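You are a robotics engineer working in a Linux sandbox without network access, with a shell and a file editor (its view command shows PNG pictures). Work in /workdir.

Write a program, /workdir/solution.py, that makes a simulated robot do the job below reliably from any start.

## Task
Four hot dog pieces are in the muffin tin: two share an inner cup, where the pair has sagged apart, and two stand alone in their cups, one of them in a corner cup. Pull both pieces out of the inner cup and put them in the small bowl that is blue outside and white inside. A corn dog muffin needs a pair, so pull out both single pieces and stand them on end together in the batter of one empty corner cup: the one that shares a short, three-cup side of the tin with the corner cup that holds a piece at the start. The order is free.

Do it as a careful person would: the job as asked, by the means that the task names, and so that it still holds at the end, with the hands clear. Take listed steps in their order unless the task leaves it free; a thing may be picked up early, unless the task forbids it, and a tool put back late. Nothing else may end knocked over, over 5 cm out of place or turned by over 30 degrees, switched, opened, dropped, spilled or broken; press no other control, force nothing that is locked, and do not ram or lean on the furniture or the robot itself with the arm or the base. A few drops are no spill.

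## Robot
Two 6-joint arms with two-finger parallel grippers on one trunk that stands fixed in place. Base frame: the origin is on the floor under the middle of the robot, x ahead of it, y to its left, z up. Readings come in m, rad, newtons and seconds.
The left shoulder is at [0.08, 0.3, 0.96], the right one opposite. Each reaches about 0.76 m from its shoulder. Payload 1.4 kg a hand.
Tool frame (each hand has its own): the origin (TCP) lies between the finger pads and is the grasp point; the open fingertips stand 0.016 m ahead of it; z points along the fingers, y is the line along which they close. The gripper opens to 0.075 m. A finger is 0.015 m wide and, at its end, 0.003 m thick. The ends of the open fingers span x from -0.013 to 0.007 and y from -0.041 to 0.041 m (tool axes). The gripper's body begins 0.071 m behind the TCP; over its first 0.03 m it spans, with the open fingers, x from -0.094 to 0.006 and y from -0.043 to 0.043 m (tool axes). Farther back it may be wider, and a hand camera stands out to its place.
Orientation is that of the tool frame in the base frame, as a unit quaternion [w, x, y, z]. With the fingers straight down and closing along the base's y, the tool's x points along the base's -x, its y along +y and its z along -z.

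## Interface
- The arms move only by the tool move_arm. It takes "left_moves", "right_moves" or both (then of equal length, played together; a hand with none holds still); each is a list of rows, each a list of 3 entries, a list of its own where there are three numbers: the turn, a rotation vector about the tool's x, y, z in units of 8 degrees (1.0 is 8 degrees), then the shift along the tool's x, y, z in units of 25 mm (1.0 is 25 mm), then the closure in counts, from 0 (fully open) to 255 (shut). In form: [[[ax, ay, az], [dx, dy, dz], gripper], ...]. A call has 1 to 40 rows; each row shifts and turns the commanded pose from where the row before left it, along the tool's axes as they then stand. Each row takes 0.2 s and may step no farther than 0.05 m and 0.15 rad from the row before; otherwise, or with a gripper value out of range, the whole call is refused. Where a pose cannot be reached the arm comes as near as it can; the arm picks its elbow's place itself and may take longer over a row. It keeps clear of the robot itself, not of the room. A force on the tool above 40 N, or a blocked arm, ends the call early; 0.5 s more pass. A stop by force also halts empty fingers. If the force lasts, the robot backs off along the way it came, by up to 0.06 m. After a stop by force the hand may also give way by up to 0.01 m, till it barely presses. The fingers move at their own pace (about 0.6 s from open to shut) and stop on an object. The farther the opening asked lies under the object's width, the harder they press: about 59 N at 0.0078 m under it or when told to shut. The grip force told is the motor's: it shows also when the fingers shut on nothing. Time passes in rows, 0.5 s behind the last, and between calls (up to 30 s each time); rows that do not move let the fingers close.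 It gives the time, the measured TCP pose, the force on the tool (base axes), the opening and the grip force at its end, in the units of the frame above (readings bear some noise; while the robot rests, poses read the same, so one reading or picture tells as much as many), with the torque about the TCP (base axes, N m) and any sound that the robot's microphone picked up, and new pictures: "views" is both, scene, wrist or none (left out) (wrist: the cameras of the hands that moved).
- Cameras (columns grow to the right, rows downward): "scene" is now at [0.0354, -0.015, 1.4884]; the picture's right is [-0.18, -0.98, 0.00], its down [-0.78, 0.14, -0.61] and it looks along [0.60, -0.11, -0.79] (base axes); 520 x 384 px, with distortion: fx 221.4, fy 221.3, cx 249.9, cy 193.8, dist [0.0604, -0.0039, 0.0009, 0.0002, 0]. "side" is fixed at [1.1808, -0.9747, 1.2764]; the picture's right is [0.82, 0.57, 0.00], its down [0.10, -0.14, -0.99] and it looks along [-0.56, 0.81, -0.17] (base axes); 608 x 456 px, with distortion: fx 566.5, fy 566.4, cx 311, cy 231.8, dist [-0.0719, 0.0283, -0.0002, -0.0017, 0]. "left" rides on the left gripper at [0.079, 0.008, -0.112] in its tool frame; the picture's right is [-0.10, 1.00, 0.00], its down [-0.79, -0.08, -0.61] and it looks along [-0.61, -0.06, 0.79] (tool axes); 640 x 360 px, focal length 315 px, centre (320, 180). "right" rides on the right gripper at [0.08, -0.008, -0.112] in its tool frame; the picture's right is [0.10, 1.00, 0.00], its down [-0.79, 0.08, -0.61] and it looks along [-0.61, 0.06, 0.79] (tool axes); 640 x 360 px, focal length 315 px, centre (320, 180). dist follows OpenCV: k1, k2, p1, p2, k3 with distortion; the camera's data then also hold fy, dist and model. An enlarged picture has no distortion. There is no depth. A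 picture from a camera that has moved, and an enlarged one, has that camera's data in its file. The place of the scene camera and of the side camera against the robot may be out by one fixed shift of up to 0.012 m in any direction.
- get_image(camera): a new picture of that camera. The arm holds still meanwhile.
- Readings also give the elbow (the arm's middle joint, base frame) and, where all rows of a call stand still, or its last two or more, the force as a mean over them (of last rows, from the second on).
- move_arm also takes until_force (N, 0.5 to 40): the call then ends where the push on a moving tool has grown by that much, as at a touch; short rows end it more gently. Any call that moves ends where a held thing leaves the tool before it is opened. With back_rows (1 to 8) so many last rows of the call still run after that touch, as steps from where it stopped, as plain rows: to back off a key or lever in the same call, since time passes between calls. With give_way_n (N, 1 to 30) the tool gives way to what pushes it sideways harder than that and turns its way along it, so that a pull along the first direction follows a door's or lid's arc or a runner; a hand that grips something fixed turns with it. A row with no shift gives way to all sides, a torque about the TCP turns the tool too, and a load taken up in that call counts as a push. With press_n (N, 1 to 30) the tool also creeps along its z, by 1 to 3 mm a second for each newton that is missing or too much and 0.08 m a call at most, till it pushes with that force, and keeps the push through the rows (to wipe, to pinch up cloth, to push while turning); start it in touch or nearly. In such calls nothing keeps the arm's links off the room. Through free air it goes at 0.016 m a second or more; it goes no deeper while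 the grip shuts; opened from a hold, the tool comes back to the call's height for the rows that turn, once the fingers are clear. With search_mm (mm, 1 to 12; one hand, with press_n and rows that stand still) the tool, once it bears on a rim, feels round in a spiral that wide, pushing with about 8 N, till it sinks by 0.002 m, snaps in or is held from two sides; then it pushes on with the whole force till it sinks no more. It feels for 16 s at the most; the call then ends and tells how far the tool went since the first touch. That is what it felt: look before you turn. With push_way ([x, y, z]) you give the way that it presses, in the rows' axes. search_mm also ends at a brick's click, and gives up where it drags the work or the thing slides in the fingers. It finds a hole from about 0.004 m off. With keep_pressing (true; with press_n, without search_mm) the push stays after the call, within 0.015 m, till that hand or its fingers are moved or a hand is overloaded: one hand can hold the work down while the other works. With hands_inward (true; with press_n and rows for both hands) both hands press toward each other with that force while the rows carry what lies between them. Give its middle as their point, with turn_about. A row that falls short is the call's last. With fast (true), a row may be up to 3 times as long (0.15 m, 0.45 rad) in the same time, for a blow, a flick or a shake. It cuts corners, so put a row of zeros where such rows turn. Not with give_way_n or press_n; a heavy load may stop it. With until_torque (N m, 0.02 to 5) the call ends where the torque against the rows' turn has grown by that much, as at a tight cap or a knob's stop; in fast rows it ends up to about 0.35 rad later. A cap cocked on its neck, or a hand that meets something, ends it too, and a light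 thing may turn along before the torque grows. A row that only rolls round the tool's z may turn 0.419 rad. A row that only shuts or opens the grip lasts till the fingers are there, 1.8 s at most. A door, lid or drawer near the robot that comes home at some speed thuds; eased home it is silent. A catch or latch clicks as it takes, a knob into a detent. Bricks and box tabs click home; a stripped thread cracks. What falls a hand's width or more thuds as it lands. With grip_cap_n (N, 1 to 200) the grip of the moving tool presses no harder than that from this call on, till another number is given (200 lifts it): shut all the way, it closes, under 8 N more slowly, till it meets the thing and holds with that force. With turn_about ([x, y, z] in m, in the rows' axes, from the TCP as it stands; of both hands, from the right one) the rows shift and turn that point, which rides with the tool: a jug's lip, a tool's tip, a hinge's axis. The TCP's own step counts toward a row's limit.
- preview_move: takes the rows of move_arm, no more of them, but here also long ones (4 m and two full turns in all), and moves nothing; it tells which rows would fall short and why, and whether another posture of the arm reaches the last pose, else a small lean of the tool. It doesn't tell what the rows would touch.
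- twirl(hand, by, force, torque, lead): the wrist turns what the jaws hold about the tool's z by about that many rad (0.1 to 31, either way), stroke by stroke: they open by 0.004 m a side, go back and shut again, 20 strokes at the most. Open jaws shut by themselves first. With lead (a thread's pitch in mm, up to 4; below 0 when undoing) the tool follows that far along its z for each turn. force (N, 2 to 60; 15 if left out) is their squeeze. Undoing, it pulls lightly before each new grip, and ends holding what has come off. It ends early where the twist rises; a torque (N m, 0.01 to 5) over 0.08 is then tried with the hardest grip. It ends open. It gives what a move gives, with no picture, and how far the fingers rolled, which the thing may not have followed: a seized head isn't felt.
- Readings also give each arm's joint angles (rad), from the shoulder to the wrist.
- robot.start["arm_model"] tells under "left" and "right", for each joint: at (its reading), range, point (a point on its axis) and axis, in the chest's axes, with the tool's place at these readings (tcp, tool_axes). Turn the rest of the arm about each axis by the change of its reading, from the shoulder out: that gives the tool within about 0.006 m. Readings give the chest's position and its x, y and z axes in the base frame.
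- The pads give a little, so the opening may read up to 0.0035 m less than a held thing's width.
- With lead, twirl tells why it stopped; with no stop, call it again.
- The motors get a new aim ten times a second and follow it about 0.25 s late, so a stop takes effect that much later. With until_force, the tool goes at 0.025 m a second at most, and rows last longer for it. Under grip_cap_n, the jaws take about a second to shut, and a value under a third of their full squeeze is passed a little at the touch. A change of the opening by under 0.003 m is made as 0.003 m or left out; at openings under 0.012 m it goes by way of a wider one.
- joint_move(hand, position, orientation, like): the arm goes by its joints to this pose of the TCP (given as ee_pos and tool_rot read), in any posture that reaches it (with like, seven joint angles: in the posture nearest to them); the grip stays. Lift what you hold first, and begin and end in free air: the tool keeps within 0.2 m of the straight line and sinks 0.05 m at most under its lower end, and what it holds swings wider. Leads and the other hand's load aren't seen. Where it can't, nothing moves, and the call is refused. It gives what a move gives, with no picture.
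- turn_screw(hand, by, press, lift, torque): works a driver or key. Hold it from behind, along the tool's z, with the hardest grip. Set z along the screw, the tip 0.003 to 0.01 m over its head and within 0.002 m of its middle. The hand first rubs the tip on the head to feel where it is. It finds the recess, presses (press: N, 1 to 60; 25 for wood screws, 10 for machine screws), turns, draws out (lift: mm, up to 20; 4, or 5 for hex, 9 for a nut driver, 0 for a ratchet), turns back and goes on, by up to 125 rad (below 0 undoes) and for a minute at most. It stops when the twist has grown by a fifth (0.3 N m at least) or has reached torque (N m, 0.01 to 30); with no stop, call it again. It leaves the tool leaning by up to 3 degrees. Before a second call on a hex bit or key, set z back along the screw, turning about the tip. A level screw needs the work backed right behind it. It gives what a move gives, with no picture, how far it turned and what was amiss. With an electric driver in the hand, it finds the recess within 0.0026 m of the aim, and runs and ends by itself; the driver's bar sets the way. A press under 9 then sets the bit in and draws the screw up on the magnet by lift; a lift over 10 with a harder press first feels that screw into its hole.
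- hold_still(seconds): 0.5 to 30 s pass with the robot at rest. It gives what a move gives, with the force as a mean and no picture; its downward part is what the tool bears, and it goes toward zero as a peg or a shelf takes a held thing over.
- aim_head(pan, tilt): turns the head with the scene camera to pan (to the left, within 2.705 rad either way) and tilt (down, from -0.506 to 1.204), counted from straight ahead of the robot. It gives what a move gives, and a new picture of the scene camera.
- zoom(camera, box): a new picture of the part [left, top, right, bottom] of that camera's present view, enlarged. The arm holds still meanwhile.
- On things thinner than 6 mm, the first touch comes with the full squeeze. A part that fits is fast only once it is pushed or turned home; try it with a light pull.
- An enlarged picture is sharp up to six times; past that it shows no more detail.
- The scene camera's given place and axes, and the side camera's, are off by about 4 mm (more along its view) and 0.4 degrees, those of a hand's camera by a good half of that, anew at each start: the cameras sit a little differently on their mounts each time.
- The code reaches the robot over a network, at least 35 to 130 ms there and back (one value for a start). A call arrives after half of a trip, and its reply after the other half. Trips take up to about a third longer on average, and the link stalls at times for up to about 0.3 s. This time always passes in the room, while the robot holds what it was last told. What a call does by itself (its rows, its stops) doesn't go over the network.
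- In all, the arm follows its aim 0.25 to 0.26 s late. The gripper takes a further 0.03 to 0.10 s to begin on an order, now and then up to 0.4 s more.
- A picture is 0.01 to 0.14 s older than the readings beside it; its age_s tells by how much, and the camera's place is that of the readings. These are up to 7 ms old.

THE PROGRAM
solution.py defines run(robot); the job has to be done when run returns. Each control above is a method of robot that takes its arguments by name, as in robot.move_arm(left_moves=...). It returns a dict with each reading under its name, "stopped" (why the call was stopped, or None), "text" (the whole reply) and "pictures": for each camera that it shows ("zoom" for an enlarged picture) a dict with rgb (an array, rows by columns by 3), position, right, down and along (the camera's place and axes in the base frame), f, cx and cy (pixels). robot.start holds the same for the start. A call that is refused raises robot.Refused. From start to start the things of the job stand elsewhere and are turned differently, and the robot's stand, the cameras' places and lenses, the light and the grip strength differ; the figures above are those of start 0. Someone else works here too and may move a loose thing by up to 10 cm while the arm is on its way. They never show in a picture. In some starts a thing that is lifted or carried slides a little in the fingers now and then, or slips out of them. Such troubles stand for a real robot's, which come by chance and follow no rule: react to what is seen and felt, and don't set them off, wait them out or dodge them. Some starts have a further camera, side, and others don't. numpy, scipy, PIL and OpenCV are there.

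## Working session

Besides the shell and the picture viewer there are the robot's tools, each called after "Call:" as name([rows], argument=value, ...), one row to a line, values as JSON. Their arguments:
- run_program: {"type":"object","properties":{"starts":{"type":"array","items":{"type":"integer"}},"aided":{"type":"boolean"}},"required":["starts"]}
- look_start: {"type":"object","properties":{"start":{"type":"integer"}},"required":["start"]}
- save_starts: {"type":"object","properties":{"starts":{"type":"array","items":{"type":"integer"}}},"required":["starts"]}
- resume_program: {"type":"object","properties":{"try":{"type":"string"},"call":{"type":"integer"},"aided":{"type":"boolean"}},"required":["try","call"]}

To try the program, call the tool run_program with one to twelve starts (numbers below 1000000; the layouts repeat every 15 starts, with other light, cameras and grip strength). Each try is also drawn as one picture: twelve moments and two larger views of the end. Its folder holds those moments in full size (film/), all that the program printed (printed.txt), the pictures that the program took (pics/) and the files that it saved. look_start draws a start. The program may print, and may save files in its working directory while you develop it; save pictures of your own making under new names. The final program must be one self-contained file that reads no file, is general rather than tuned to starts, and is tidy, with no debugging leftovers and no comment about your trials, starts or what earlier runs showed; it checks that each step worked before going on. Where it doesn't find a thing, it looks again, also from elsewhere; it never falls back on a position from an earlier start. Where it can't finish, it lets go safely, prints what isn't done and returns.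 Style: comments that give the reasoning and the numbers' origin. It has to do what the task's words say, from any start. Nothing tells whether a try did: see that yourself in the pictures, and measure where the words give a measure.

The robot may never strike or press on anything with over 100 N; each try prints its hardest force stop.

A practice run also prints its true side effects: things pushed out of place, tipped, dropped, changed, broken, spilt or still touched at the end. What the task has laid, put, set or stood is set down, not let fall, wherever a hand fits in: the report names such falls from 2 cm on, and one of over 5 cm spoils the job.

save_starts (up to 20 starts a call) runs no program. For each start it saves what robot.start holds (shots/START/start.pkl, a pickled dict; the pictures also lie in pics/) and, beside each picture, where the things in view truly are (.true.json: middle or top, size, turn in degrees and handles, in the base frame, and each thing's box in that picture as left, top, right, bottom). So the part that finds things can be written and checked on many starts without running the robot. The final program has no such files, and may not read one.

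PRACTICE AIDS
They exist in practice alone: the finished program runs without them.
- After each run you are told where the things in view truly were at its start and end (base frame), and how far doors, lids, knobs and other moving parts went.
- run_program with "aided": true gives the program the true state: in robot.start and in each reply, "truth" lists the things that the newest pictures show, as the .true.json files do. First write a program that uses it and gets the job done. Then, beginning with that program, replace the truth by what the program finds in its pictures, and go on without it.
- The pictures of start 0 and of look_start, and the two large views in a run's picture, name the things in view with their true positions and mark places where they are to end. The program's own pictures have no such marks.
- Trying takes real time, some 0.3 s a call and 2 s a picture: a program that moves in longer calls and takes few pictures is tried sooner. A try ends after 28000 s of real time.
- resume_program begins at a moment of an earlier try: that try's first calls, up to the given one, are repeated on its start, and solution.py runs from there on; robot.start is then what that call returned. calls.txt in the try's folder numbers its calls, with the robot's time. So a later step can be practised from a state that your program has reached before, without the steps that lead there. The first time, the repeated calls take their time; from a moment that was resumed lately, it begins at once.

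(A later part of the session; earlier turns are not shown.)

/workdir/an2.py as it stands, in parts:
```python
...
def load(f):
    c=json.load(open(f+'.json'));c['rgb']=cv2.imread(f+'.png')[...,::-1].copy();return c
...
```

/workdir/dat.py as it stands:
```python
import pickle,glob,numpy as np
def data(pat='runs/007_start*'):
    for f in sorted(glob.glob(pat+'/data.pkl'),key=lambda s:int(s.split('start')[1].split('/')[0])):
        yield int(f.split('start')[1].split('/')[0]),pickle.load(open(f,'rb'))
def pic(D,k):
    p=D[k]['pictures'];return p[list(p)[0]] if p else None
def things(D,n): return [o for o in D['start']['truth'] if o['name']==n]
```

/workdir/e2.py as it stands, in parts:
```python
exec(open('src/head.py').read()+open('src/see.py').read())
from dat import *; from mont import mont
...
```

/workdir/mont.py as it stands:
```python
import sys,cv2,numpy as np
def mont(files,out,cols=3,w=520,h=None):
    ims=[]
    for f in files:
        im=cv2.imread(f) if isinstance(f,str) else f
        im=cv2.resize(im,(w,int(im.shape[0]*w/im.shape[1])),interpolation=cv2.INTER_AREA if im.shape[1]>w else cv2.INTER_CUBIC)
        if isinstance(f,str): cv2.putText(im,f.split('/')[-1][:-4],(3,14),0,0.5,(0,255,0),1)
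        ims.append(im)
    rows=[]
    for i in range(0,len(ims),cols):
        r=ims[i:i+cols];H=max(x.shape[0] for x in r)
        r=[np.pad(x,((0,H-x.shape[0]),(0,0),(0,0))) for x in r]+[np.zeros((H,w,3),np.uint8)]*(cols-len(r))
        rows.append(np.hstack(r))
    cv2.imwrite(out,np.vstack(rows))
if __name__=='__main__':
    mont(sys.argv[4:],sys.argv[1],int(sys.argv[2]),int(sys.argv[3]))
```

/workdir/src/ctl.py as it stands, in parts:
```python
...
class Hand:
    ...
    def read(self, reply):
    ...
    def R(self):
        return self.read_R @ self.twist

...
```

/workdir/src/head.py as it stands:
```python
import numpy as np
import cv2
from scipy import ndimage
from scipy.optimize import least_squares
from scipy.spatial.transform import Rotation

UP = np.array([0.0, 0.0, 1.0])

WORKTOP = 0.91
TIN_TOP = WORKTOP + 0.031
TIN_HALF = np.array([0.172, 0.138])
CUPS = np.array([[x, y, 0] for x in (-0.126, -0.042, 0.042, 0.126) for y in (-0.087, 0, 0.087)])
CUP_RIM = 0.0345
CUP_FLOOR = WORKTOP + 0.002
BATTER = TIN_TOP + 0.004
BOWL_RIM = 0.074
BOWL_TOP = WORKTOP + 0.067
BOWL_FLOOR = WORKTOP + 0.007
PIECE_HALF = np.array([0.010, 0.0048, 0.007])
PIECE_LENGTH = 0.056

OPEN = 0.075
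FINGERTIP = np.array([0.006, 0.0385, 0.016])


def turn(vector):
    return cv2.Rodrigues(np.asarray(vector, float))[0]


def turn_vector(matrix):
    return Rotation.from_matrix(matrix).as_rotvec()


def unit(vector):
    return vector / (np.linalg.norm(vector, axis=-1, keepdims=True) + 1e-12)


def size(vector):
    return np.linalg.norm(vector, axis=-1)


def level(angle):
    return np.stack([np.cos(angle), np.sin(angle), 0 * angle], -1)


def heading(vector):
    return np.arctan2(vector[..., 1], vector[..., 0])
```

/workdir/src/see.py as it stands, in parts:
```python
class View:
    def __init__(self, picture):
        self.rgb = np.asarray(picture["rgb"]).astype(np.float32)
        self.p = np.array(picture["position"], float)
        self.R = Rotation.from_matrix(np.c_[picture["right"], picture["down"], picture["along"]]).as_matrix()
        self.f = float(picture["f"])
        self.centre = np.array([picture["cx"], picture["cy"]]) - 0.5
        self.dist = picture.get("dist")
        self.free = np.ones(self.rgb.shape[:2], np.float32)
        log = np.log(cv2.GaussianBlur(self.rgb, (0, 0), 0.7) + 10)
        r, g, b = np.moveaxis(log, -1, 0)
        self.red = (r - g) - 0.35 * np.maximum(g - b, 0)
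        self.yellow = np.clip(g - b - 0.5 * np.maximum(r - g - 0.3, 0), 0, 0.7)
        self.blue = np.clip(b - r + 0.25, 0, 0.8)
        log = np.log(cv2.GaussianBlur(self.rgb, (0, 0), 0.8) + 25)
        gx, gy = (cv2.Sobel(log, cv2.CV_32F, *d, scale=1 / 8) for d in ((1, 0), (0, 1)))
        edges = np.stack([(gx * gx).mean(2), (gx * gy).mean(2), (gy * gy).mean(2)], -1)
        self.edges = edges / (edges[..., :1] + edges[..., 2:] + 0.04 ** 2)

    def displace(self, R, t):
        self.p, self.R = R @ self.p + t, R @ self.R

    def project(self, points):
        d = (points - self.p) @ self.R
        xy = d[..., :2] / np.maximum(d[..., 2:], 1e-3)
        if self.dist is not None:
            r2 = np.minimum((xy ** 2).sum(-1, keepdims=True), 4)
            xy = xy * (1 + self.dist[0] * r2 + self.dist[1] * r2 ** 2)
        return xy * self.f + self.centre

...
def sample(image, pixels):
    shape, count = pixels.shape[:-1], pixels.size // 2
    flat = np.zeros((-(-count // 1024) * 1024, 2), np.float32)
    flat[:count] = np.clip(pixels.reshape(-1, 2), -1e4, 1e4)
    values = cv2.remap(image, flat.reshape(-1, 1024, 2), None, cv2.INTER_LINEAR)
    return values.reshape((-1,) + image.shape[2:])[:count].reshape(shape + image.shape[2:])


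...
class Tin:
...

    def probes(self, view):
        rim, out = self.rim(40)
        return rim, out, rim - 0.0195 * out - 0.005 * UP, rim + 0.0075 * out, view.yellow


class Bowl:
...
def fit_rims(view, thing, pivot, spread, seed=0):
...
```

View /workdir/my/r.png

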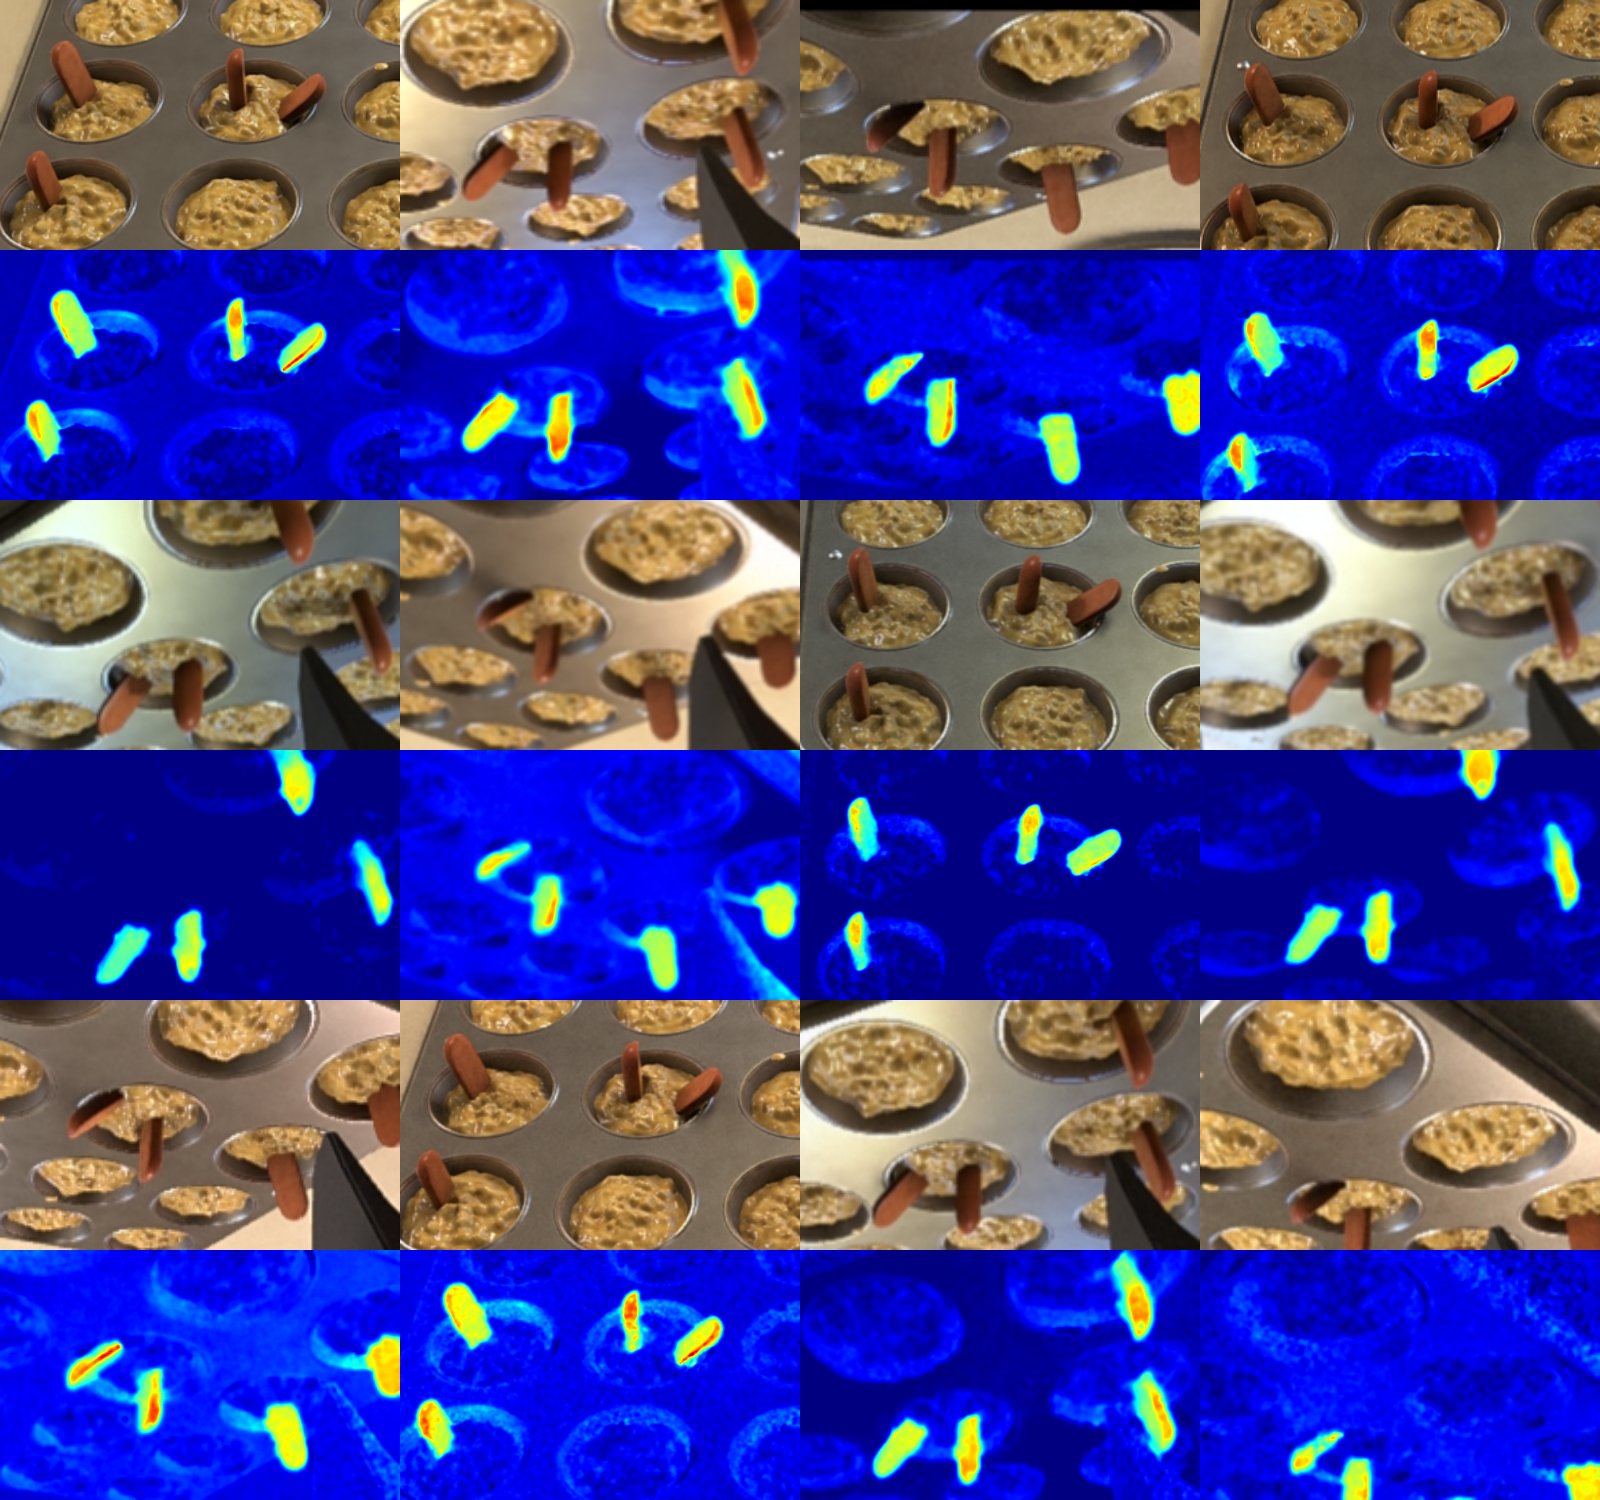

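```bash
cd /workdir && python3 - <<'E'
s=open('src/see.py').read()
s=s.replace("""        self.red = (r - g) - 0.35 * np.maximum(g - b, 0)
""","""        red = (r - g) - 0.35 * np.maximum(g - b, 0)
        self.red = np.clip((red - np.median(red[g > np.median(g)]) - 0.12) / 0.16, 0, 1)
""")
s=s.replace("""    def probes(self, view):
        rim, out = self.rim(40)""","""    def outside(self, points):
        return (np.abs((points - self.centre) @ self.axes)[..., :2] - TIN_HALF).max(-1)

    def cup_at(self, point):
        distances = size((self.cups - point)[:, :2])
        return int(distances.argmin()) if distances.min() < CUP_RIM else None

    def probes(self, view):
        rim, out = self.rim(40)""")
s=s.replace("""    def probes(self, view):
        rim, out = self.rim(60)""","""    def radius(self, points):
        return size((points - self.centre)[..., :2])

    def floor(self, points):
        r = np.clip(self.radius(points), 0.03, BOWL_RIM) / BOWL_RIM
        return BOWL_TOP - (BOWL_TOP - BOWL_FLOOR) * np.sqrt((1 - r ** 2) / (1 - (0.03 / BOWL_RIM) ** 2))

    def probes(self, view):
        rim, out = self.rim(60)""")
s+='''

class Piece:
    def __init__(self, top, up, face, length=PIECE_LENGTH):
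        self.top, self.up, self.length = np.array(top), unit(up), length
        self.face = unit(face - (face @ self.up) * self.up)
        self.axes = np.c_[np.cross(self.face, self.up), self.face, self.up]
        self.foot = self.at(length)
        self.middle = self.at(length / 2)
        self.lean = np.arccos(min(abs(self.up[2]), 1))

    def at(self, depth):
        return self.top - np.multiply.outer(depth, self.up)

    def displaced(self, R, t):
        return Piece(R @ self.top + t, R @ self.up, R @ self.face, self.length)

    def varied(self, x):
        axes = self.axes @ turn(x[3:6])
        return Piece(self.top + x[:3], axes[:, 2], axes[:, 1], self.length + x[6])

    def distance(self, points):
        depth = np.clip((self.top - points) @ self.up, 0.005, self.length - 0.005)
        offset = (points - self.at(depth)) @ self.axes
        offset[..., 0] = np.maximum(np.abs(offset[..., 0]) - 0.005, 0)
        return size(offset) - 0.005

    def outline(self, view, pixels):
        ends = self.at(np.array([PIECE_HALF[2], self.length - PIECE_HALF[2]]))
        top, foot, *spokes = view.project(np.r_[ends, ends[0] + (self.axes * PIECE_HALF).T])
        spokes = np.array(spokes) - top
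        scale = np.linalg.cholesky(np.linalg.inv(spokes.T @ spokes + 0.01 * np.eye(2)))
        u, line = (pixels - top) @ scale, (foot - top) @ scale
        share = np.clip(u @ line / (line @ line + 1e-9), 0, 1)
        return size(u - share[:, None] * line), ends[0] + share[:, None] * (ends[1] - ends[0])


class Counter:
    def __init__(self, tin, bowl):
        self.tin, self.bowl = tin, bowl

    def height(self, points):
        z = np.where(self.tin.outside(points) < 0, TIN_TOP, WORKTOP)
        return np.where(self.bowl.radius(points) < BOWL_RIM, self.bowl.floor(points), z)

    def hidden(self, view, points):
        steps = points[:, None] + unit(view.p - points)[:, None] * np.arange(0, 0.12, 0.004)[:, None]
        in_bowl = self.bowl.radius(steps[:, :1]) < BOWL_RIM
        through_wall = (in_bowl != (self.bowl.radius(steps) < BOWL_RIM)) & (steps[..., 2] < BOWL_TOP)
        in_tin = (self.tin.outside(steps) < 0) & (steps[..., 2] < BATTER - 0.001)
        return (through_wall | in_tin).any(1)


def cover(reach, softness):
    return 0.5 + 0.5 * np.tanh((1 - reach) / softness)


def fit_piece(piece, views, counter, spread, others=()):
    x = np.zeros(7)
    for margin, softness in ((0.014, 0.6), (0.008, 0.35), (0.006, 0.25)):
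        now, patches = piece.varied(x), []
        for view in views:
            per_m = view.f / size(now.middle - view.p)
            ends, pad = view.project(np.array([now.top, now.foot])), (0.01 + margin) * per_m
            low, high = np.clip([ends.min(0) - pad, ends.max(0) + pad], 0, view.red.shape[::-1])
            step = 0.0012 * per_m
            pixels = np.mgrid[low[0]:high[0] + 1:step, low[1]:high[1] + 1:step].reshape(2, -1).T
            reach, points = now.outline(view, pixels)
            keep = (reach < 1 + margin / 0.005) & (sample(view.free, pixels) > 0.99)
            keep[keep] = ~counter.hidden(view, points[keep])
            pixels = pixels[keep]
            behind = np.max([cover(o.outline(view, pixels)[0], softness) for o in others] + [0 * pixels[:, 0]], 0)
            patches.append((view, pixels, sample(view.red, pixels), behind))

        def residuals(x):
            now = piece.varied(x)
            return np.concatenate([0.4 * (np.maximum(cover(now.outline(view, pixels)[0], softness), behind) - red)
                                   for view, pixels, red, behind in patches] + [x / spread])

        x = least_squares(residuals, x, x_scale=spread, max_nfev=12).x
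    now, hits = piece.varied(x), []
    for view, pixels, red, behind in patches:
        inside = now.outline(view, pixels)[0] < 1
        hits.append([(red * inside).sum(), inside.sum(), (red * ~inside * (behind < 0.3)).sum()])
    covered, area, left_out = np.sum(hits, 0)
    return now, covered / max(area + left_out, 60)


LOOSE = np.array([0.01, 0.01, 0.01, 0.5, 0.5, 0.8, 0.006])


def find_pieces(views, counter, centre, radius):
    x, y, z = np.mgrid[-radius:radius:0.0025, -radius:radius:0.0025, WORKTOP + 0.002:WORKTOP + 0.085:0.0025]
    points = np.stack([x + centre[0], y + centre[1], z], -1).reshape(-1, 3)
    points = points[sample(views[0].red, views[0].project(points)) > 0.5]
    points = points[points[:, 2] > counter.height(points)]
    votes = np.zeros(len(points))
    for view in views:
        pixels = view.project(points)
        known = (sample(view.free, pixels) > 0.99) & ~counter.hidden(view, points + 0.003 * UP)
        votes += known * np.where(sample(view.red, pixels) > 0.5, 1, -9)
    points, pieces = points[votes >= 2], []
    while len(points) > 25 and len(pieces) < 6:
        crowd = (size(points[::5, None] - points) < 0.012).sum(1)
        cluster = points[size(points - points[::5][crowd.argmax()]) < 0.022]
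        fits = [fit_piece(guess, views, counter, LOOSE, pieces) for guess in guesses(cluster, counter)]
        piece, match = max(fits, key=lambda fit: fit[1])
        explained = piece.distance(points) < 0.005
        if match > 0.5 and explained.sum() > 20:
            pieces.append(piece)
            points = points[~explained]
        else:
            points = points[size(points - cluster.mean(0)) > 0.022]
    for k, piece in enumerate(pieces):
        pieces[k] = fit_piece(piece, views, counter, LOOSE, pieces[:k] + pieces[k + 1:])[0]
    return pieces


def guesses(cluster, counter):
    middle = cluster.mean(0)
    long_way = np.linalg.svd(cluster - middle, full_matrices=False)[2][0]
    long_way *= np.sign(long_way[2])
    found = [Piece(middle + long_way * ((cluster - middle) @ long_way).max(), long_way, UP + [0, 0.1, 0])]
    cup = counter.tin.cup_at(middle - 0.01 * long_way)
    if cup is not None:
        up = unit(middle - counter.tin.cups[cup] + 0.06 * UP)
        top = middle + up * ((cluster - middle) @ up).max()
        found += [Piece(top, up, level(np.array(angle))) for angle in (0.5, 1.6, 2.7)]
    return found
'''
open('src/see.py','w').write(s)
E
cat > e3.py <<'E'
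exec(open('src/head.py').read()+open('src/see.py').read())
from dat import *; import time,sys
np.set_printoptions(suppress=True,precision=4,linewidth=200)
for s,D in data():
    T=np.array(things(D,'muffin tin')[0]['centre']);B=things(D,'cereal bowl')[0]['centre']
    tin=Tin(T,0);C=Counter(tin,Bowl(B));V=[]
    for k in('tin','look_left','look_right'):
        v=View(pic(D,k))
        if k!='tin':
            v.free[:]=cv2.erode((v.rgb.max(2)>45).astype(np.uint8),np.ones((5,5)));v.free[:130]=1
        piv=tin.centre if k=='tin' else np.array(D[k][k[5:]+'_ee_pos'])
        (R,t),q=fit_rims(v,tin,piv,np.array([.008]*3+[.01 if k=='tin' else .05]*3));v.displace(R.T,-R.T@t)
        print('%.2f'%q,end=' ')
        if q>.45:V.append(v)
    t0=time.time();P=find_pieces(V,C,tin.centre,.2);print(s,'%.1fs'%(time.time()-t0))
    for p in sorted(P,key=lambda p:p.top[1]+p.top[0]*.1): print('    ',((p.top-[T[0],T[1],0])*1e3).round(1),p.up.round(2),np.degrees(heading(p.face)).round()%180,round(p.length,3))
E
python3 e3.py
```

```text
0.88 0.73 0.57 0 5.0s
     [-50.7 -40.8 958.8] [-0.42 -0.56  0.72] 91.0 0.056
     [-39.2   4.5 969.8] [-0.21 -0.16  0.97] 97.0 0.056
     [-47.9  89.1 974.9] [-0.45 -0.39  0.81] 132.0 0.056
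     [-115.3  101.4  965.3] [-0.05  0.09  0.99] 85.0 0.056
     [-42.3  97.8 975.1] [-0.2  -0.07  0.98] 126.0 0.056
     [-33.4 104.2 972.5] [-0.12  0.12  0.99] 82.0 0.056
0.91 0.71 0.60 1 3.5s
     [-49.  -40.6 958.2] [-0.4  -0.52  0.75] 93.0 0.056
     [-72.3 -30.4 971.8] [-0.7  -0.13  0.7 ] 178.0 0.056
     [-72.8 -29.3 972.8] [-0.69 -0.06  0.72] 174.0 0.055
     [-37.6   4.5 970.6] [-0.12 -0.14  0.98] 102.0 0.056
     [-114.2  102.2  964.5] [-0.01  0.14  0.99] 79.0 0.056
     [-34.3 104.2 972.6] [-0.15  0.15  0.98] 73.0 0.056
0.86 0.71 0.58 2 4.9s
     [-51.3 -40.8 959.1] [-0.44 -0.55  0.71] 88.0 0.056
     [-39.4   4.6 970.2] [-0.2  -0.15  0.97] 97.0 0.056
     [-46.2  92.4 974.5] [-0.27 -0.2   0.94] 147.0 0.056
     [-114.9  101.7  965. ] [-0.04  0.1   0.99] 84.0 0.056
     [-33.4 104.7 972.8] [-0.07  0.2   0.98] 78.0 0.056
     [-25.1 104.2 954.9] [0.5  0.26 0.82] 80.0 0.056
0.92 0.69 0.63 Traceback (most recent call last):
  File "/workdir/e3.py", line 15, in <module>
    t0=time.time();P=find_pieces(V,C,tin.centre,.2);print(s,'%.1fs'%(time.time()-t0))
                     ~~~~~~~~~~~^^^^^^^^^^^^^^^^^^^
  File "<string>", line 351, in find_pieces
  File "<string>", line 318, in fit_piece
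  File "<string>", line 97, in sample
cv2.error: OpenCV(4.12.0) /io/opencv/modules/imgproc/src/imgwarp.cpp:1703: error: (-215:Assertion failed) !_map1.empty() in function 'remap'
```

```bash
cd /workdir && python3 - <<'E'
s=open('src/see.py').read()
s=s.replace("flat = np.zeros((-(-count // 1024) * 1024, 2), np.float32)","flat = np.zeros(((count // 1024 + 1) * 1024, 2), np.float32)")
s=s.replace("""        hits.append([(red * inside).sum(), inside.sum(), (red * ~inside * (behind < 0.3)).sum()])
    covered, area, left_out = np.sum(hits, 0)
    return now, covered / max(area + left_out, 60)""","""        own = behind < 0.3
        hits.append([(red * inside)[own].sum(), np.maximum(red, inside)[own].sum()])
    shared, either = np.sum(hits, 0)
    return now, shared / max(either, 120 * len(views))""")
open('src/see.py','w').write(s)
E
cat >> e3.py <<'E'
    if s in(0,4,10,11):
        for v in V:
            im=v.rgb[...,::-1].astype(np.uint8).copy();u=v.project(T+[-.06,.03,.02]);h=min(int(v.f*.075/size(v.p-T)),110)
            k=250/(2*h);yy,xx=np.mgrid[:250,:400];px=np.stack([(xx-200)/k+u[0],(yy-125)/k+u[1]],-1)
            im=sample(im,px).copy()
            for p in P:
                m=(p.outline(v,px.reshape(-1,2))[0]<1).reshape(250,400).astype(np.uint8)
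                cv2.drawContours(im,cv2.findContours(m,0,1)[0],-1,(0,255,0),1)
            IM.append(im)
from mont import mont;mont(IM,'my/r.png',3,500)
E
sed -i 's/^for s,D in data():/IM=[]\nfor s,D in data():/' e3.py; python3 e3.py
```

```text
0.88 0.73 0.57 0 5.3s
     [-50.7 -40.8 958.8] [-0.42 -0.56  0.72] 91.0 0.056
     [-39.2   4.5 969.8] [-0.21 -0.16  0.97] 97.0 0.056
     [-115.3  101.4  965.3] [-0.05  0.09  0.99] 85.0 0.056
     [-33.9 103.9 973.3] [-0.1   0.15  0.98] 72.0 0.056
0.91 0.71 0.60 1 4.9s
     [-48.9 -41.2 958.7] [-0.37 -0.55  0.75] 91.0 0.056
     [-37.9   4.5 970.5] [-0.15 -0.14  0.98] 102.0 0.056
     [-114.2  102.2  964.5] [-0.01  0.14  0.99] 79.0 0.056
     [-34.3 104.2 972.6] [-0.15  0.15  0.98] 73.0 0.056
0.86 0.71 0.58 2 5.0s
     [-51.3 -40.8 959.1] [-0.44 -0.55  0.71] 88.0 0.056
     [-39.4   4.6 970.2] [-0.2  -0.15  0.97] 97.0 0.056
     [-115.   101.6  965. ] [-0.05  0.1   0.99] 84.0 0.056
     [-33.6 104.3 972.8] [-0.11  0.15  0.98] 75.0 0.056
0.92 0.69 0.63 4 5.2s
     [-49.9 -40.3 959.1] [-0.4  -0.5   0.77] 83.0 0.056
     [-38.9   4.7 970.8] [-0.17 -0.15  0.97] 94.0 0.056
     [-116.5   99.9  965.6] [-0.03 -0.05  1.  ] 93.0 0.056
     [-34.7 103.9 972.6] [-0.17  0.09  0.98] 73.0 0.056
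0.90 0.72 0.60 5 4.9s
     [-48.  -41.2 958.8] [-0.26 -0.56  0.79] 92.0 0.056
     [-39.9   4.4 970. ] [-0.33 -0.17  0.93] 94.0 0.056
     [-114.5  101.6  964.3] [-0.02  0.08  1.  ] 82.0 0.056
     [-33.  104.1 972.1] [-0.11  0.13  0.99] 73.0 0.056
0.92 0.71 0.68 6 7.1s
     [-49.6 -41.3 959.2] [-0.29 -0.61  0.74] 90.0 0.056
     [-38.6   4.9 971. ] [-0.11 -0.13  0.98] 100.0 0.056
     [-115.4  101.8  964.9] [-0.02  0.08  1.  ] 79.0 0.056
     [-35.5 104.1 973.3] [-0.16  0.12  0.98] 73.0 0.056
0.88 0.75 0.58 7 5.8s
     [-50.7 -40.9 958.9] [-0.39 -0.58  0.71] 92.0 0.056
     [-38.9   4.4 969.7] [-0.21 -0.18  0.96] 100.0 0.056
     [-114.8  101.9  964.8] [-0.04  0.1   0.99] 84.0 0.056
     [-33.8 104.4 973.8] [-0.09  0.16  0.98] 74.0 0.056
0.89 0.67 0.70 8 5.2s
     [-48.1 -41.7 959.3] [-0.19 -0.65  0.74] 89.0 0.056
     [-40.6   4.7 971.1] [-0.24 -0.15  0.96] 98.0 0.056
     [-116.7  100.3  965.4] [-0.13 -0.07  0.99] 90.0 0.056
     [-34.5 104.4 972.8] [-0.12  0.14  0.98] 70.0 0.056
0.88 0.69 0.66 9 5.9s
     [-53.  -39.6 959.7] [-0.57 -0.39  0.73] 81.0 0.056
     [-38.2   4.5 971.2] [-0.07 -0.15  0.99] 98.0 0.056
     [-115.8  101.2  964.9] [-0.08  0.07  0.99] 81.0 0.056
     [-34.2 103.9 972.8] [-0.15  0.12  0.98] 71.0 0.056
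0.86 0.74 0.64 10 5.1s
     [-48.8 -41.3 959.9] [-0.18 -0.65  0.74] 80.0 0.056
     [-40.    5.3 971.3] [-0.17 -0.11  0.98] 92.0 0.056
     [-117.7   99.5  966.4] [-0.11 -0.06  0.99] 93.0 0.056
     [-34.8 104.1 973.1] [-0.16  0.11  0.98] 71.0 0.056
0.88 0.73 0.25 11 4.3s
     [-48.  -41.9 958.6] [-0.14 -0.71  0.69] 89.0 0.056
     [-44.1   5.8 971.1] [-0.4  -0.08  0.91] 87.0 0.056
     [-115.2  102.   963.6] [-0.13  0.11  0.98] 79.0 0.056
     [-32.  104.3 971.8] [-0.09  0.15  0.99] 68.0 0.056
0.88 0.81 0.71 12 6.4s
     [-51.7 -39.8 961.8] [-0.28 -0.57  0.77] 83.0 0.056
     [-36.    4.2 970.6] [ 0.16 -0.2   0.97] 101.0 0.056
     [-118.4  100.   967.3] [-0.07 -0.04  1.  ] 94.0 0.056
     [-33.7 103.8 972.8] [-0.07  0.07  1.  ] 68.0 0.056
```

View /workdir/my/r.png

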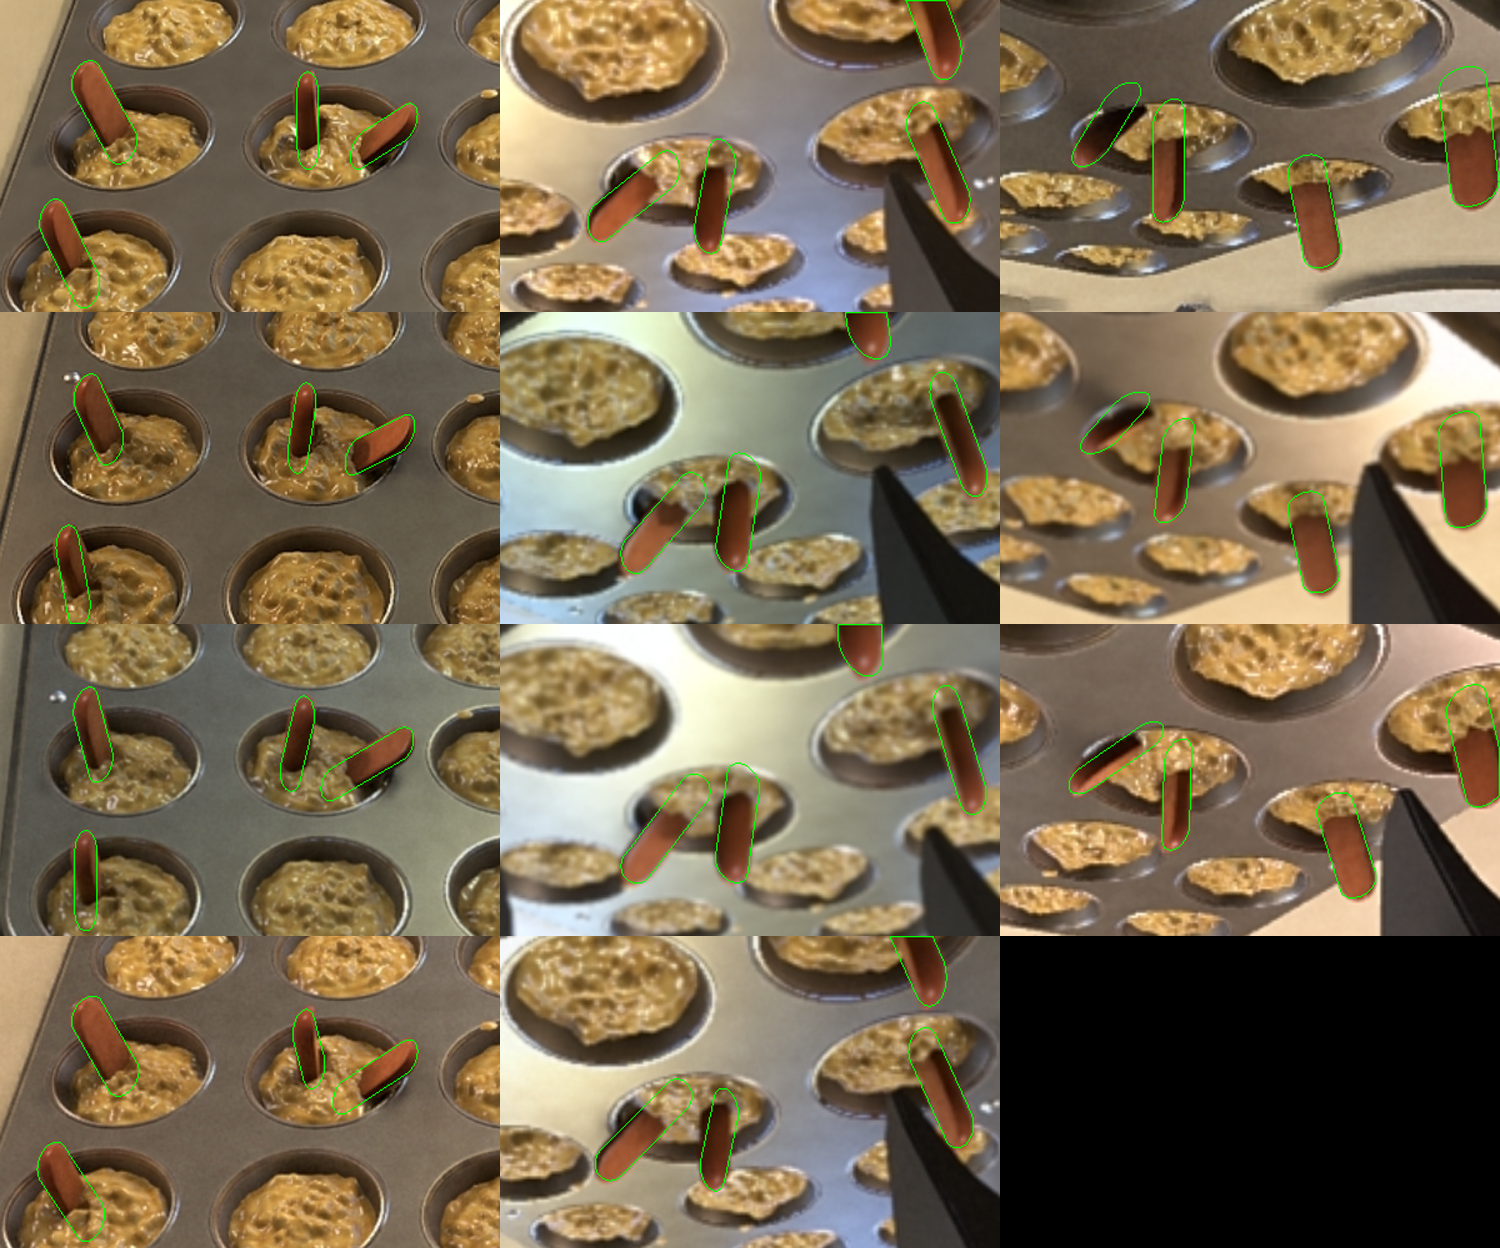

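```bash
cd /workdir && python3 - <<'E'
s=open('src/see.py').read()
s=s.replace("""            keep[keep] = ~counter.hidden(view, points[keep])
""","""            keep[keep] = (sample(view.red, pixels[keep]) > 0.7) | ~counter.hidden(view, points[keep] - 0.003 * UP)
""")
open('src/see.py','w').write(s)
s=open('src/head.py').read()
s=s.replace("0.0048, 0.007]","0.0048, 0.010]")
open('src/head.py','w').write(s)
E
cat >> e3.py <<'E'
E
python3 - <<'E'
s=open('/workdir/e3.py').read()
s=s.replace("    for p in sorted(P,key=lambda p:p.top[1]+p.top[0]*.1): print(","    ALL.append([np.r_[(p.top-[T[0],T[1],0])*1e3,np.degrees(np.arcsin(p.up[:2])),np.degrees(heading(p.face))%180] for p in sorted(P,key=lambda p:p.top[1]+p.top[0]*.1)])\n    if 0: print(").replace("IM=[]","IM=[];ALL=[]")
s+="\nALL=np.array(ALL);print(ALL.mean(0).round(1));print(ALL.std(0).round(1))\n"
open('/workdir/e3.py','w').write(s)
E
python3 e3.py; python3 -c "
from dat import *
for s,D in data():
    T=np.array(things(D,'muffin tin')[0]['centre']);T[2]=0
    for o in things(D,'hot dog piece'): print((o['centre']-T).round(3),o)
    break"
```

```text
0.88 0.73 0.57 0 5.8s
0.91 0.71 0.60 1 6.2s
0.86 0.71 0.58 2 5.5s
0.92 0.69 0.63 4 5.8s
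0.90 0.72 0.60 5 5.1s
0.92 0.71 0.68 6 8.0s
0.88 0.75 0.58 7 5.8s
0.89 0.67 0.70 8 5.1s
0.88 0.69 0.66 9 5.4s
0.86 0.74 0.64 10 4.7s
0.88 0.73 0.25 11 4.5s
0.88 0.81 0.71 12 7.8s
[[ -48.9  -41.6  959.7  -14.6  -38.3  100. ]
 [ -39.3    4.7  971.5   -9.5   -7.9   96.7]
 [-117.   101.1  964.9   -7.5    3.    82.8]
 [ -33.9  104.1  973.3   -6.4    7.3   68.1]]
[[ 1.   0.9  1.2  2.9  2.7 21.9]
 [ 1.8  0.3  0.6  6.9  1.4  4.3]
 [ 5.1  1.3  2.7 16.5  4.4  9.7]
 [ 1.3  0.4  0.5  4.5  1.4  4.3]]
[-0.036  0.009  0.943] {'name': 'hot dog piece', 'centre': [0.699, 0.159, 0.943], 'size': [0.02, 0.009, 0.058], 'yaw': 8.0, 'tilt': 6, 'foot_top_z': [0.913, 0.973]}
[-0.046 -0.027  0.942] {'name': 'hot dog piece', 'centre': [0.689, 0.123, 0.942], 'size': [0.02, 0.009, 0.049], 'yaw': 174.0, 'tilt': 45, 'foot_top_z': [0.92, 0.963]}
[-0.117  0.099  0.941] {'name': 'hot dog piece', 'centre': [0.618, 0.249, 0.941], 'size': [0.02, 0.009, 0.055], 'yaw': 0.0, 'tilt': 5, 'foot_top_z': [0.913, 0.968]}
[-0.033  0.101  0.945] {'name': 'hot dog piece', 'centre': [0.702, 0.251, 0.945], 'size': [0.02, 0.009, 0.063], 'yaw': -14.0, 'tilt': 10, 'foot_top_z': [0.913, 0.978]}
```

```bash
cd /workdir && echo "print(ALL[:,2].round(1));print(ALL[:,1].round(1));print(ALL[:,0].round(1))" >> e3.py && sed -i 's/if s in(0,4,10,11)/if s in eval(sys.argv[1])/' e3.py && python3 e3.py "(8,9,12,5)" | tail -36
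```

```text
[[-115.3  101.8  965.6   -3.8    6.7   80.2]
 [-113.8  102.3  965.     1.1    7.3   75.3]
 [-115.   101.8  965.4   -3.7    5.2   80.4]
 [-116.7  100.2  966.4   -2.7   -0.4   93.3]
 [-114.2  101.9  964.7   -0.8    5.4   77.1]
 [-114.5  102.1  965.2    2.7    5.7   72.8]
 [-115.   101.9  965.2   -5.1    4.4   80.7]
 [-115.5  102.4  965.    -3.9    6.2   71. ]
 [-114.7  101.5  965.3   -0.1    5.4   74.8]
 [-117.9   99.9  967.2   -7.3   -0.6   91.1]
 [-133.2   97.8  956.4  -61.4   -7.9  103.9]
 [-118.6  100.1  968.    -4.6   -1.4   92.9]]
[[-39.6   4.4 970.6 -13.5  -8.6  95.9]
 [-37.6   4.5 971.3  -6.8  -7.5 102.6]
 [-39.6   4.6 971.1 -11.6  -7.4  97. ]
 [-38.8   4.7 971.7  -9.1  -7.8  93.2]
 [-39.8   4.4 971.  -17.7  -8.5  94.1]
 [-39.1   4.8 971.8  -7.6  -7.6  99.9]
 [-38.5   4.9 970.7  -9.9  -7.5  98.4]
 [-40.6   4.7 972.1 -13.4  -7.8  97.7]
 [-38.6   4.5 972.   -6.   -7.7  98. ]
 [-38.9   5.2 972.2  -4.7  -6.6  92.8]
 [-43.9   5.5 972.5 -20.9  -6.3  87.4]
 [-36.3   4.1 971.    7.7 -11.9 103.4]]
[[-48.4 -42.1 959.3 -12.3 -41.3  95.7]
 [-47.7 -41.9 959.4 -14.8 -36.6  97.1]
 [-48.8 -42.2 959.6 -13.1 -41.5  95.1]
 [-48.3 -41.3 959.3 -17.1 -34.9  90.6]
 [-48.7 -41.8 958.9 -18.5 -36.1  93.5]
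 [-49.2 -41.9 959.4 -16.5 -38.7  93.9]
 [-48.2 -42.  959.6 -10.  -41.8  97.3]
 [-49.1 -41.9 959.6 -17.2 -37.7  91.5]
 [-49.7 -41.8 959.8 -18.3 -36.2  92. ]
 [-48.3 -41.8 959.8  -9.6 -41.6  88.2]
 [-48.2 -41.9 958.5 -15.4 -39.3  93. ]
 [-51.6 -38.8 963.5 -12.7 -33.4 172.2]]
```

```bash
cd /workdir && cat > e4.py <<'E'
exec(open('src/head.py').read()+open('src/see.py').read())
import pickle,glob
from mont import mont
np.set_printoptions(suppress=True,precision=4,linewidth=200)
from dat import *
ims=[]
F=np.array([[.007,0,.016],[.001,0,.016],[.007,.003,.016],[.001,.003,.016],[.007,0,-.062],[.007,.024,-.062],[-.07,0,-.062],[-.07,.024,-.062],[-.015,0,0]])
def tool(r,h):
    w,x,y,z=r[h+'_tool_rot'];return np.array(r[h+'_ee_pos']),Rotation.from_quat([x,y,z,w]).as_matrix()
L=pickle.load(open('runs/004_start3/log.pkl','rb'))
print(type(L),len(L))
rs=[(D['park_left'],'left') for s,D in data() if s==0]+[(D['park_right'],'right') for s,D in data() if s==1]+[(D['look_right'],'right') for s,D in data() if s==0]+[(D['look_left'],'left') for s,D in data() if s==2]
for r,h in rs:
    v=View(r['pictures'][h]);p,R=tool(r,h);im=cv2.resize(v.rgb[...,::-1].astype(np.uint8),None,fx=1.25,fy=1.25)
    print((v.p-p)@R)
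    for s in(1,-1):
        P=(F+[0,r[h+'_width']/2,0])*[1,s,1];u=(v.project(p+P@R.T)+.5)*1.25-.5
        cv2.polylines(im,[cv2.convexHull(np.round(u).astype(np.int32))],True,(0,255,0))
        for a in u: cv2.circle(im,tuple(np.round(a).astype(int)),2,(0,0,255))
    ims.append(im)
mont(ims,'my/r.png',2,800)
E
python3 e4.py
```

```text
<class 'list'> 54
[ 0.0792  0.0084 -0.1113]
[ 0.0811 -0.0071 -0.1126]
[ 0.081  -0.0069 -0.1133]
[ 0.0804  0.0086 -0.1119]
```

View /workdir/my/r.png

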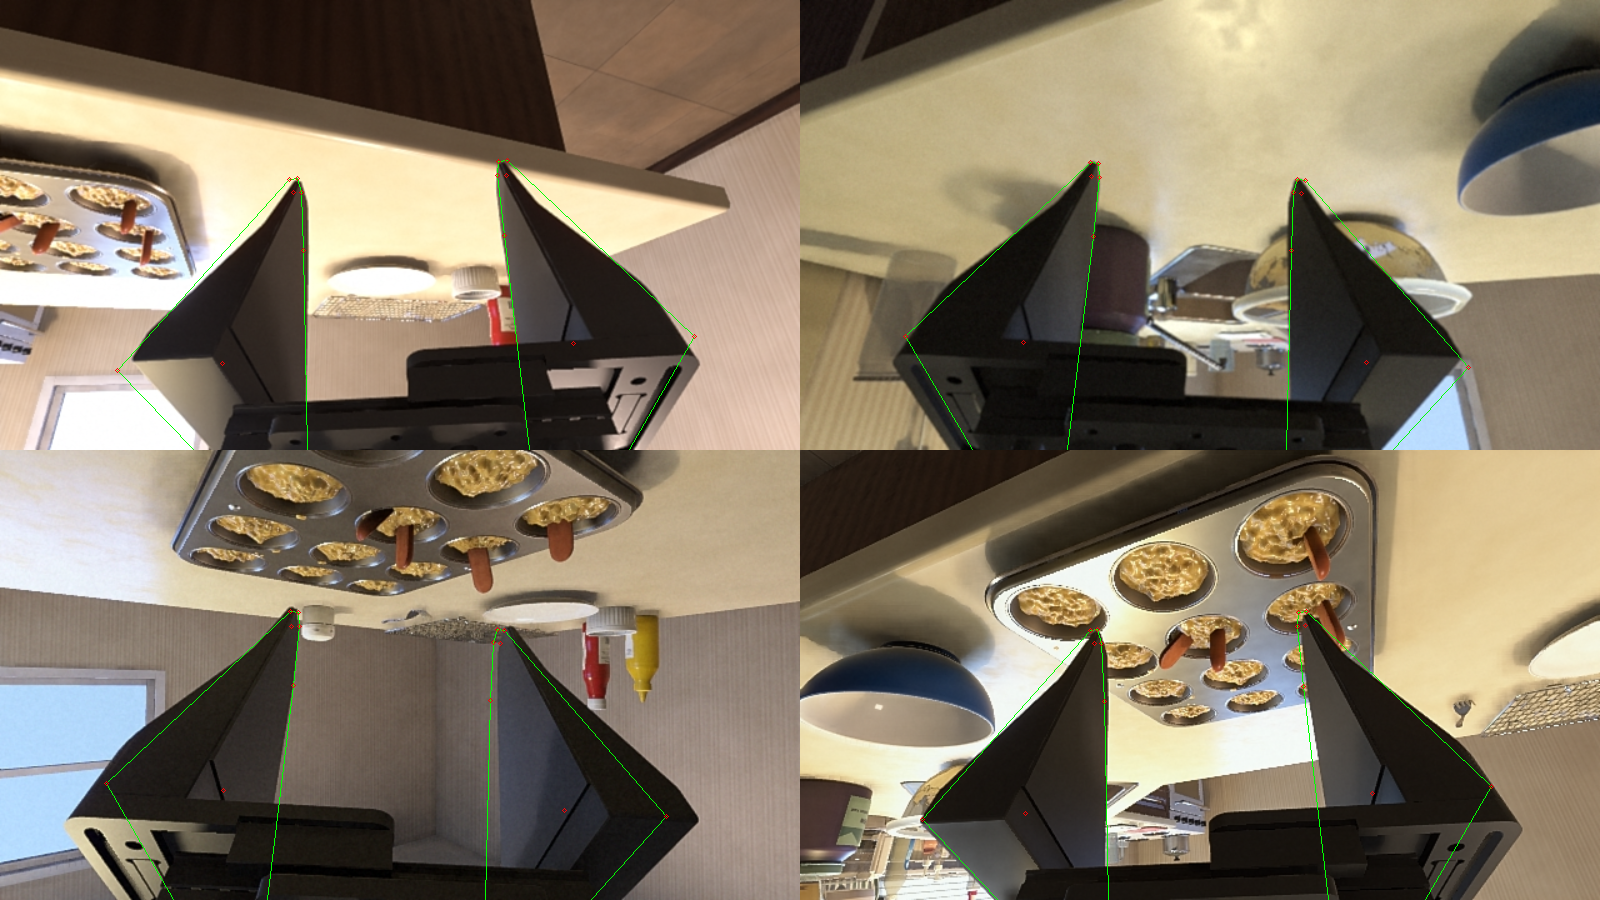

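```bash
cd /workdir && cat >> src/see.py <<'E'


def finger_corners(width, side):
    corners = np.array([[0.007, 0, 0.016], [0.001, 0, 0.016], [0.007, 0.003, 0.016], [0.001, 0.003, 0.016], [-0.015, 0, 0],
                        [0.007, 0, -0.062], [0.007, 0.024, -0.062], [-0.07, 0, -0.062], [-0.07, 0.024, -0.062]])
    return (corners + [0, width / 2, 0]) * [1, side, 1]


def mask_fingers(view, p, R, width):
    for side in (1, -1):
        outline = cv2.convexHull(view.project(p + finger_corners(width, side) @ R.T).astype(np.int32))
        cv2.fillConvexPoly(view.free, outline, 0)
        cv2.polylines(view.free, [outline], True, 0, 9)
    view.free[int(view.project(p + R @ [0.007, 0, -0.055])[1]):] = 0


def find_fingertip(view, guess):
    corner = np.round(guess).astype(int) - 20
    grey = view.rgb[corner[1]:corner[1] + 44, corner[0]:corner[0] + 41].mean(2)
    finger, behind = np.percentile(grey[-12:], 15), np.percentile(grey[:12], 30)
    labels, _ = ndimage.label(grey < (finger + behind) / 2)
    if behind < 1.8 * finger + 10 or not labels[-1].any():
        return None
    rows, columns = np.nonzero(labels == np.bincount(labels[-1][labels[-1] > 0]).argmax())
    pointed = rows.min() > 2 and np.ptp(columns[rows < rows.min() + 8]) < 16
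    return corner + [columns[rows < rows.min() + 3].mean(), rows.min() - 0.5] if pointed else None


def mount_error(view, p, R, width):
    tips = p + np.array([[0.007, side * (width / 2 + 0.0015), 0.016] for side in (1, -1)]) @ R.T
    found = [find_fingertip(view, guess) for guess in view.project(tips)]
    if any(pixel is None for pixel in found):
        return None
    return least_squares(lambda x: np.r_[(view.project(tips - R @ x) - found).ravel(), x / 0.004], np.zeros(3), x_scale=0.001).x
E
cat > e4.py <<'E'
exec(open('src/head.py').read()+open('src/see.py').read())
np.set_printoptions(suppress=True,precision=4,linewidth=200)
from dat import *
def tool(r,h):
    w,x,y,z=r[h+'_tool_rot'];return np.array(r[h+'_ee_pos']),Rotation.from_quat([x,y,z,w]).as_matrix()
A={'left':[],'right':[]}
for s,D in data():
    for h in A:
        o=[]
        for k in('start','park_'+h,'look_'+h,'bowl_'+h):
            r=D[k];v=View(r['pictures'][h]);e=mount_error(v,*tool(r,h),r[h+'_width']);o.append(e)
        print(s,h,*['-' if e is None else (e*1e3).round(1) for e in o])
        A[h].append(np.median([e for e in o if e is not None],0))
for h in A: print(np.mean(A[h],0)*1e3,np.std(A[h],0)*1e3)
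E
python3 e4.py
```

```text
0 left - [ 1.7 -0.4 -2.1] - -
0 right - - - [-5.1  0.2  4.9]
1 left [2.  1.1 3.5] [1.3 1.3 3.2] - -
1 right - [ 0.6  0.7 -0.9] - [ 1.1 -0.4 -1.5]
2 left - - - [-0.7 -0.7  3.3]
2 right - - [-0.3  1.7 -0.4] [-0.1  2.  -1.3]
4 left - [0.9 1.  0.3] [ 2.4  0.2 -7.7] [1.4 2.1 0.1]
4 right - [3.  3.2 2. ] - -
5 left - - - [ 5.1  0.4 -1.6]
5 right - [-3.4 -0.2  1.7] [-4.4  0.8 -1. ] [-2.8  0.2  1.2]
6 left - [-2.4  3.3  6. ] - -
6 right - - - [-0.9 -5.5  0.7]
7 left - - - [ 1.5 -0.8  1.1]
7 right - - [-6.  -3.2 10.6] -
8 left - [-3.3  2.9  0.8] - -
8 right - [-0.2 -0.   3.6] [ 0.1 -0.9  3. ] -
9 left - [-1.   0.1  1.8] - -
9 right - [-1.1  1.   2. ] - -
10 left - [-1.2 -1.5  3.9] - [-2.3 -1.6  5.3]
10 right - - - [-1.6 -2.3 -0. ]
11 left - - - [ 0.8 -0.   2.3]
11 right - - - [-1.9  2.5  2.7]
12 left - [-2.4 -1.7  1.3] - [-2.2 -0.7  2.9]
12 right - - - [ 11.4  -5.5 -17. ]
[0.0669 0.3579 1.8147] [2.2833 1.4585 2.2601]
[-0.4184 -0.6441  0.6947] [4.2888 2.7668 6.1117]
```

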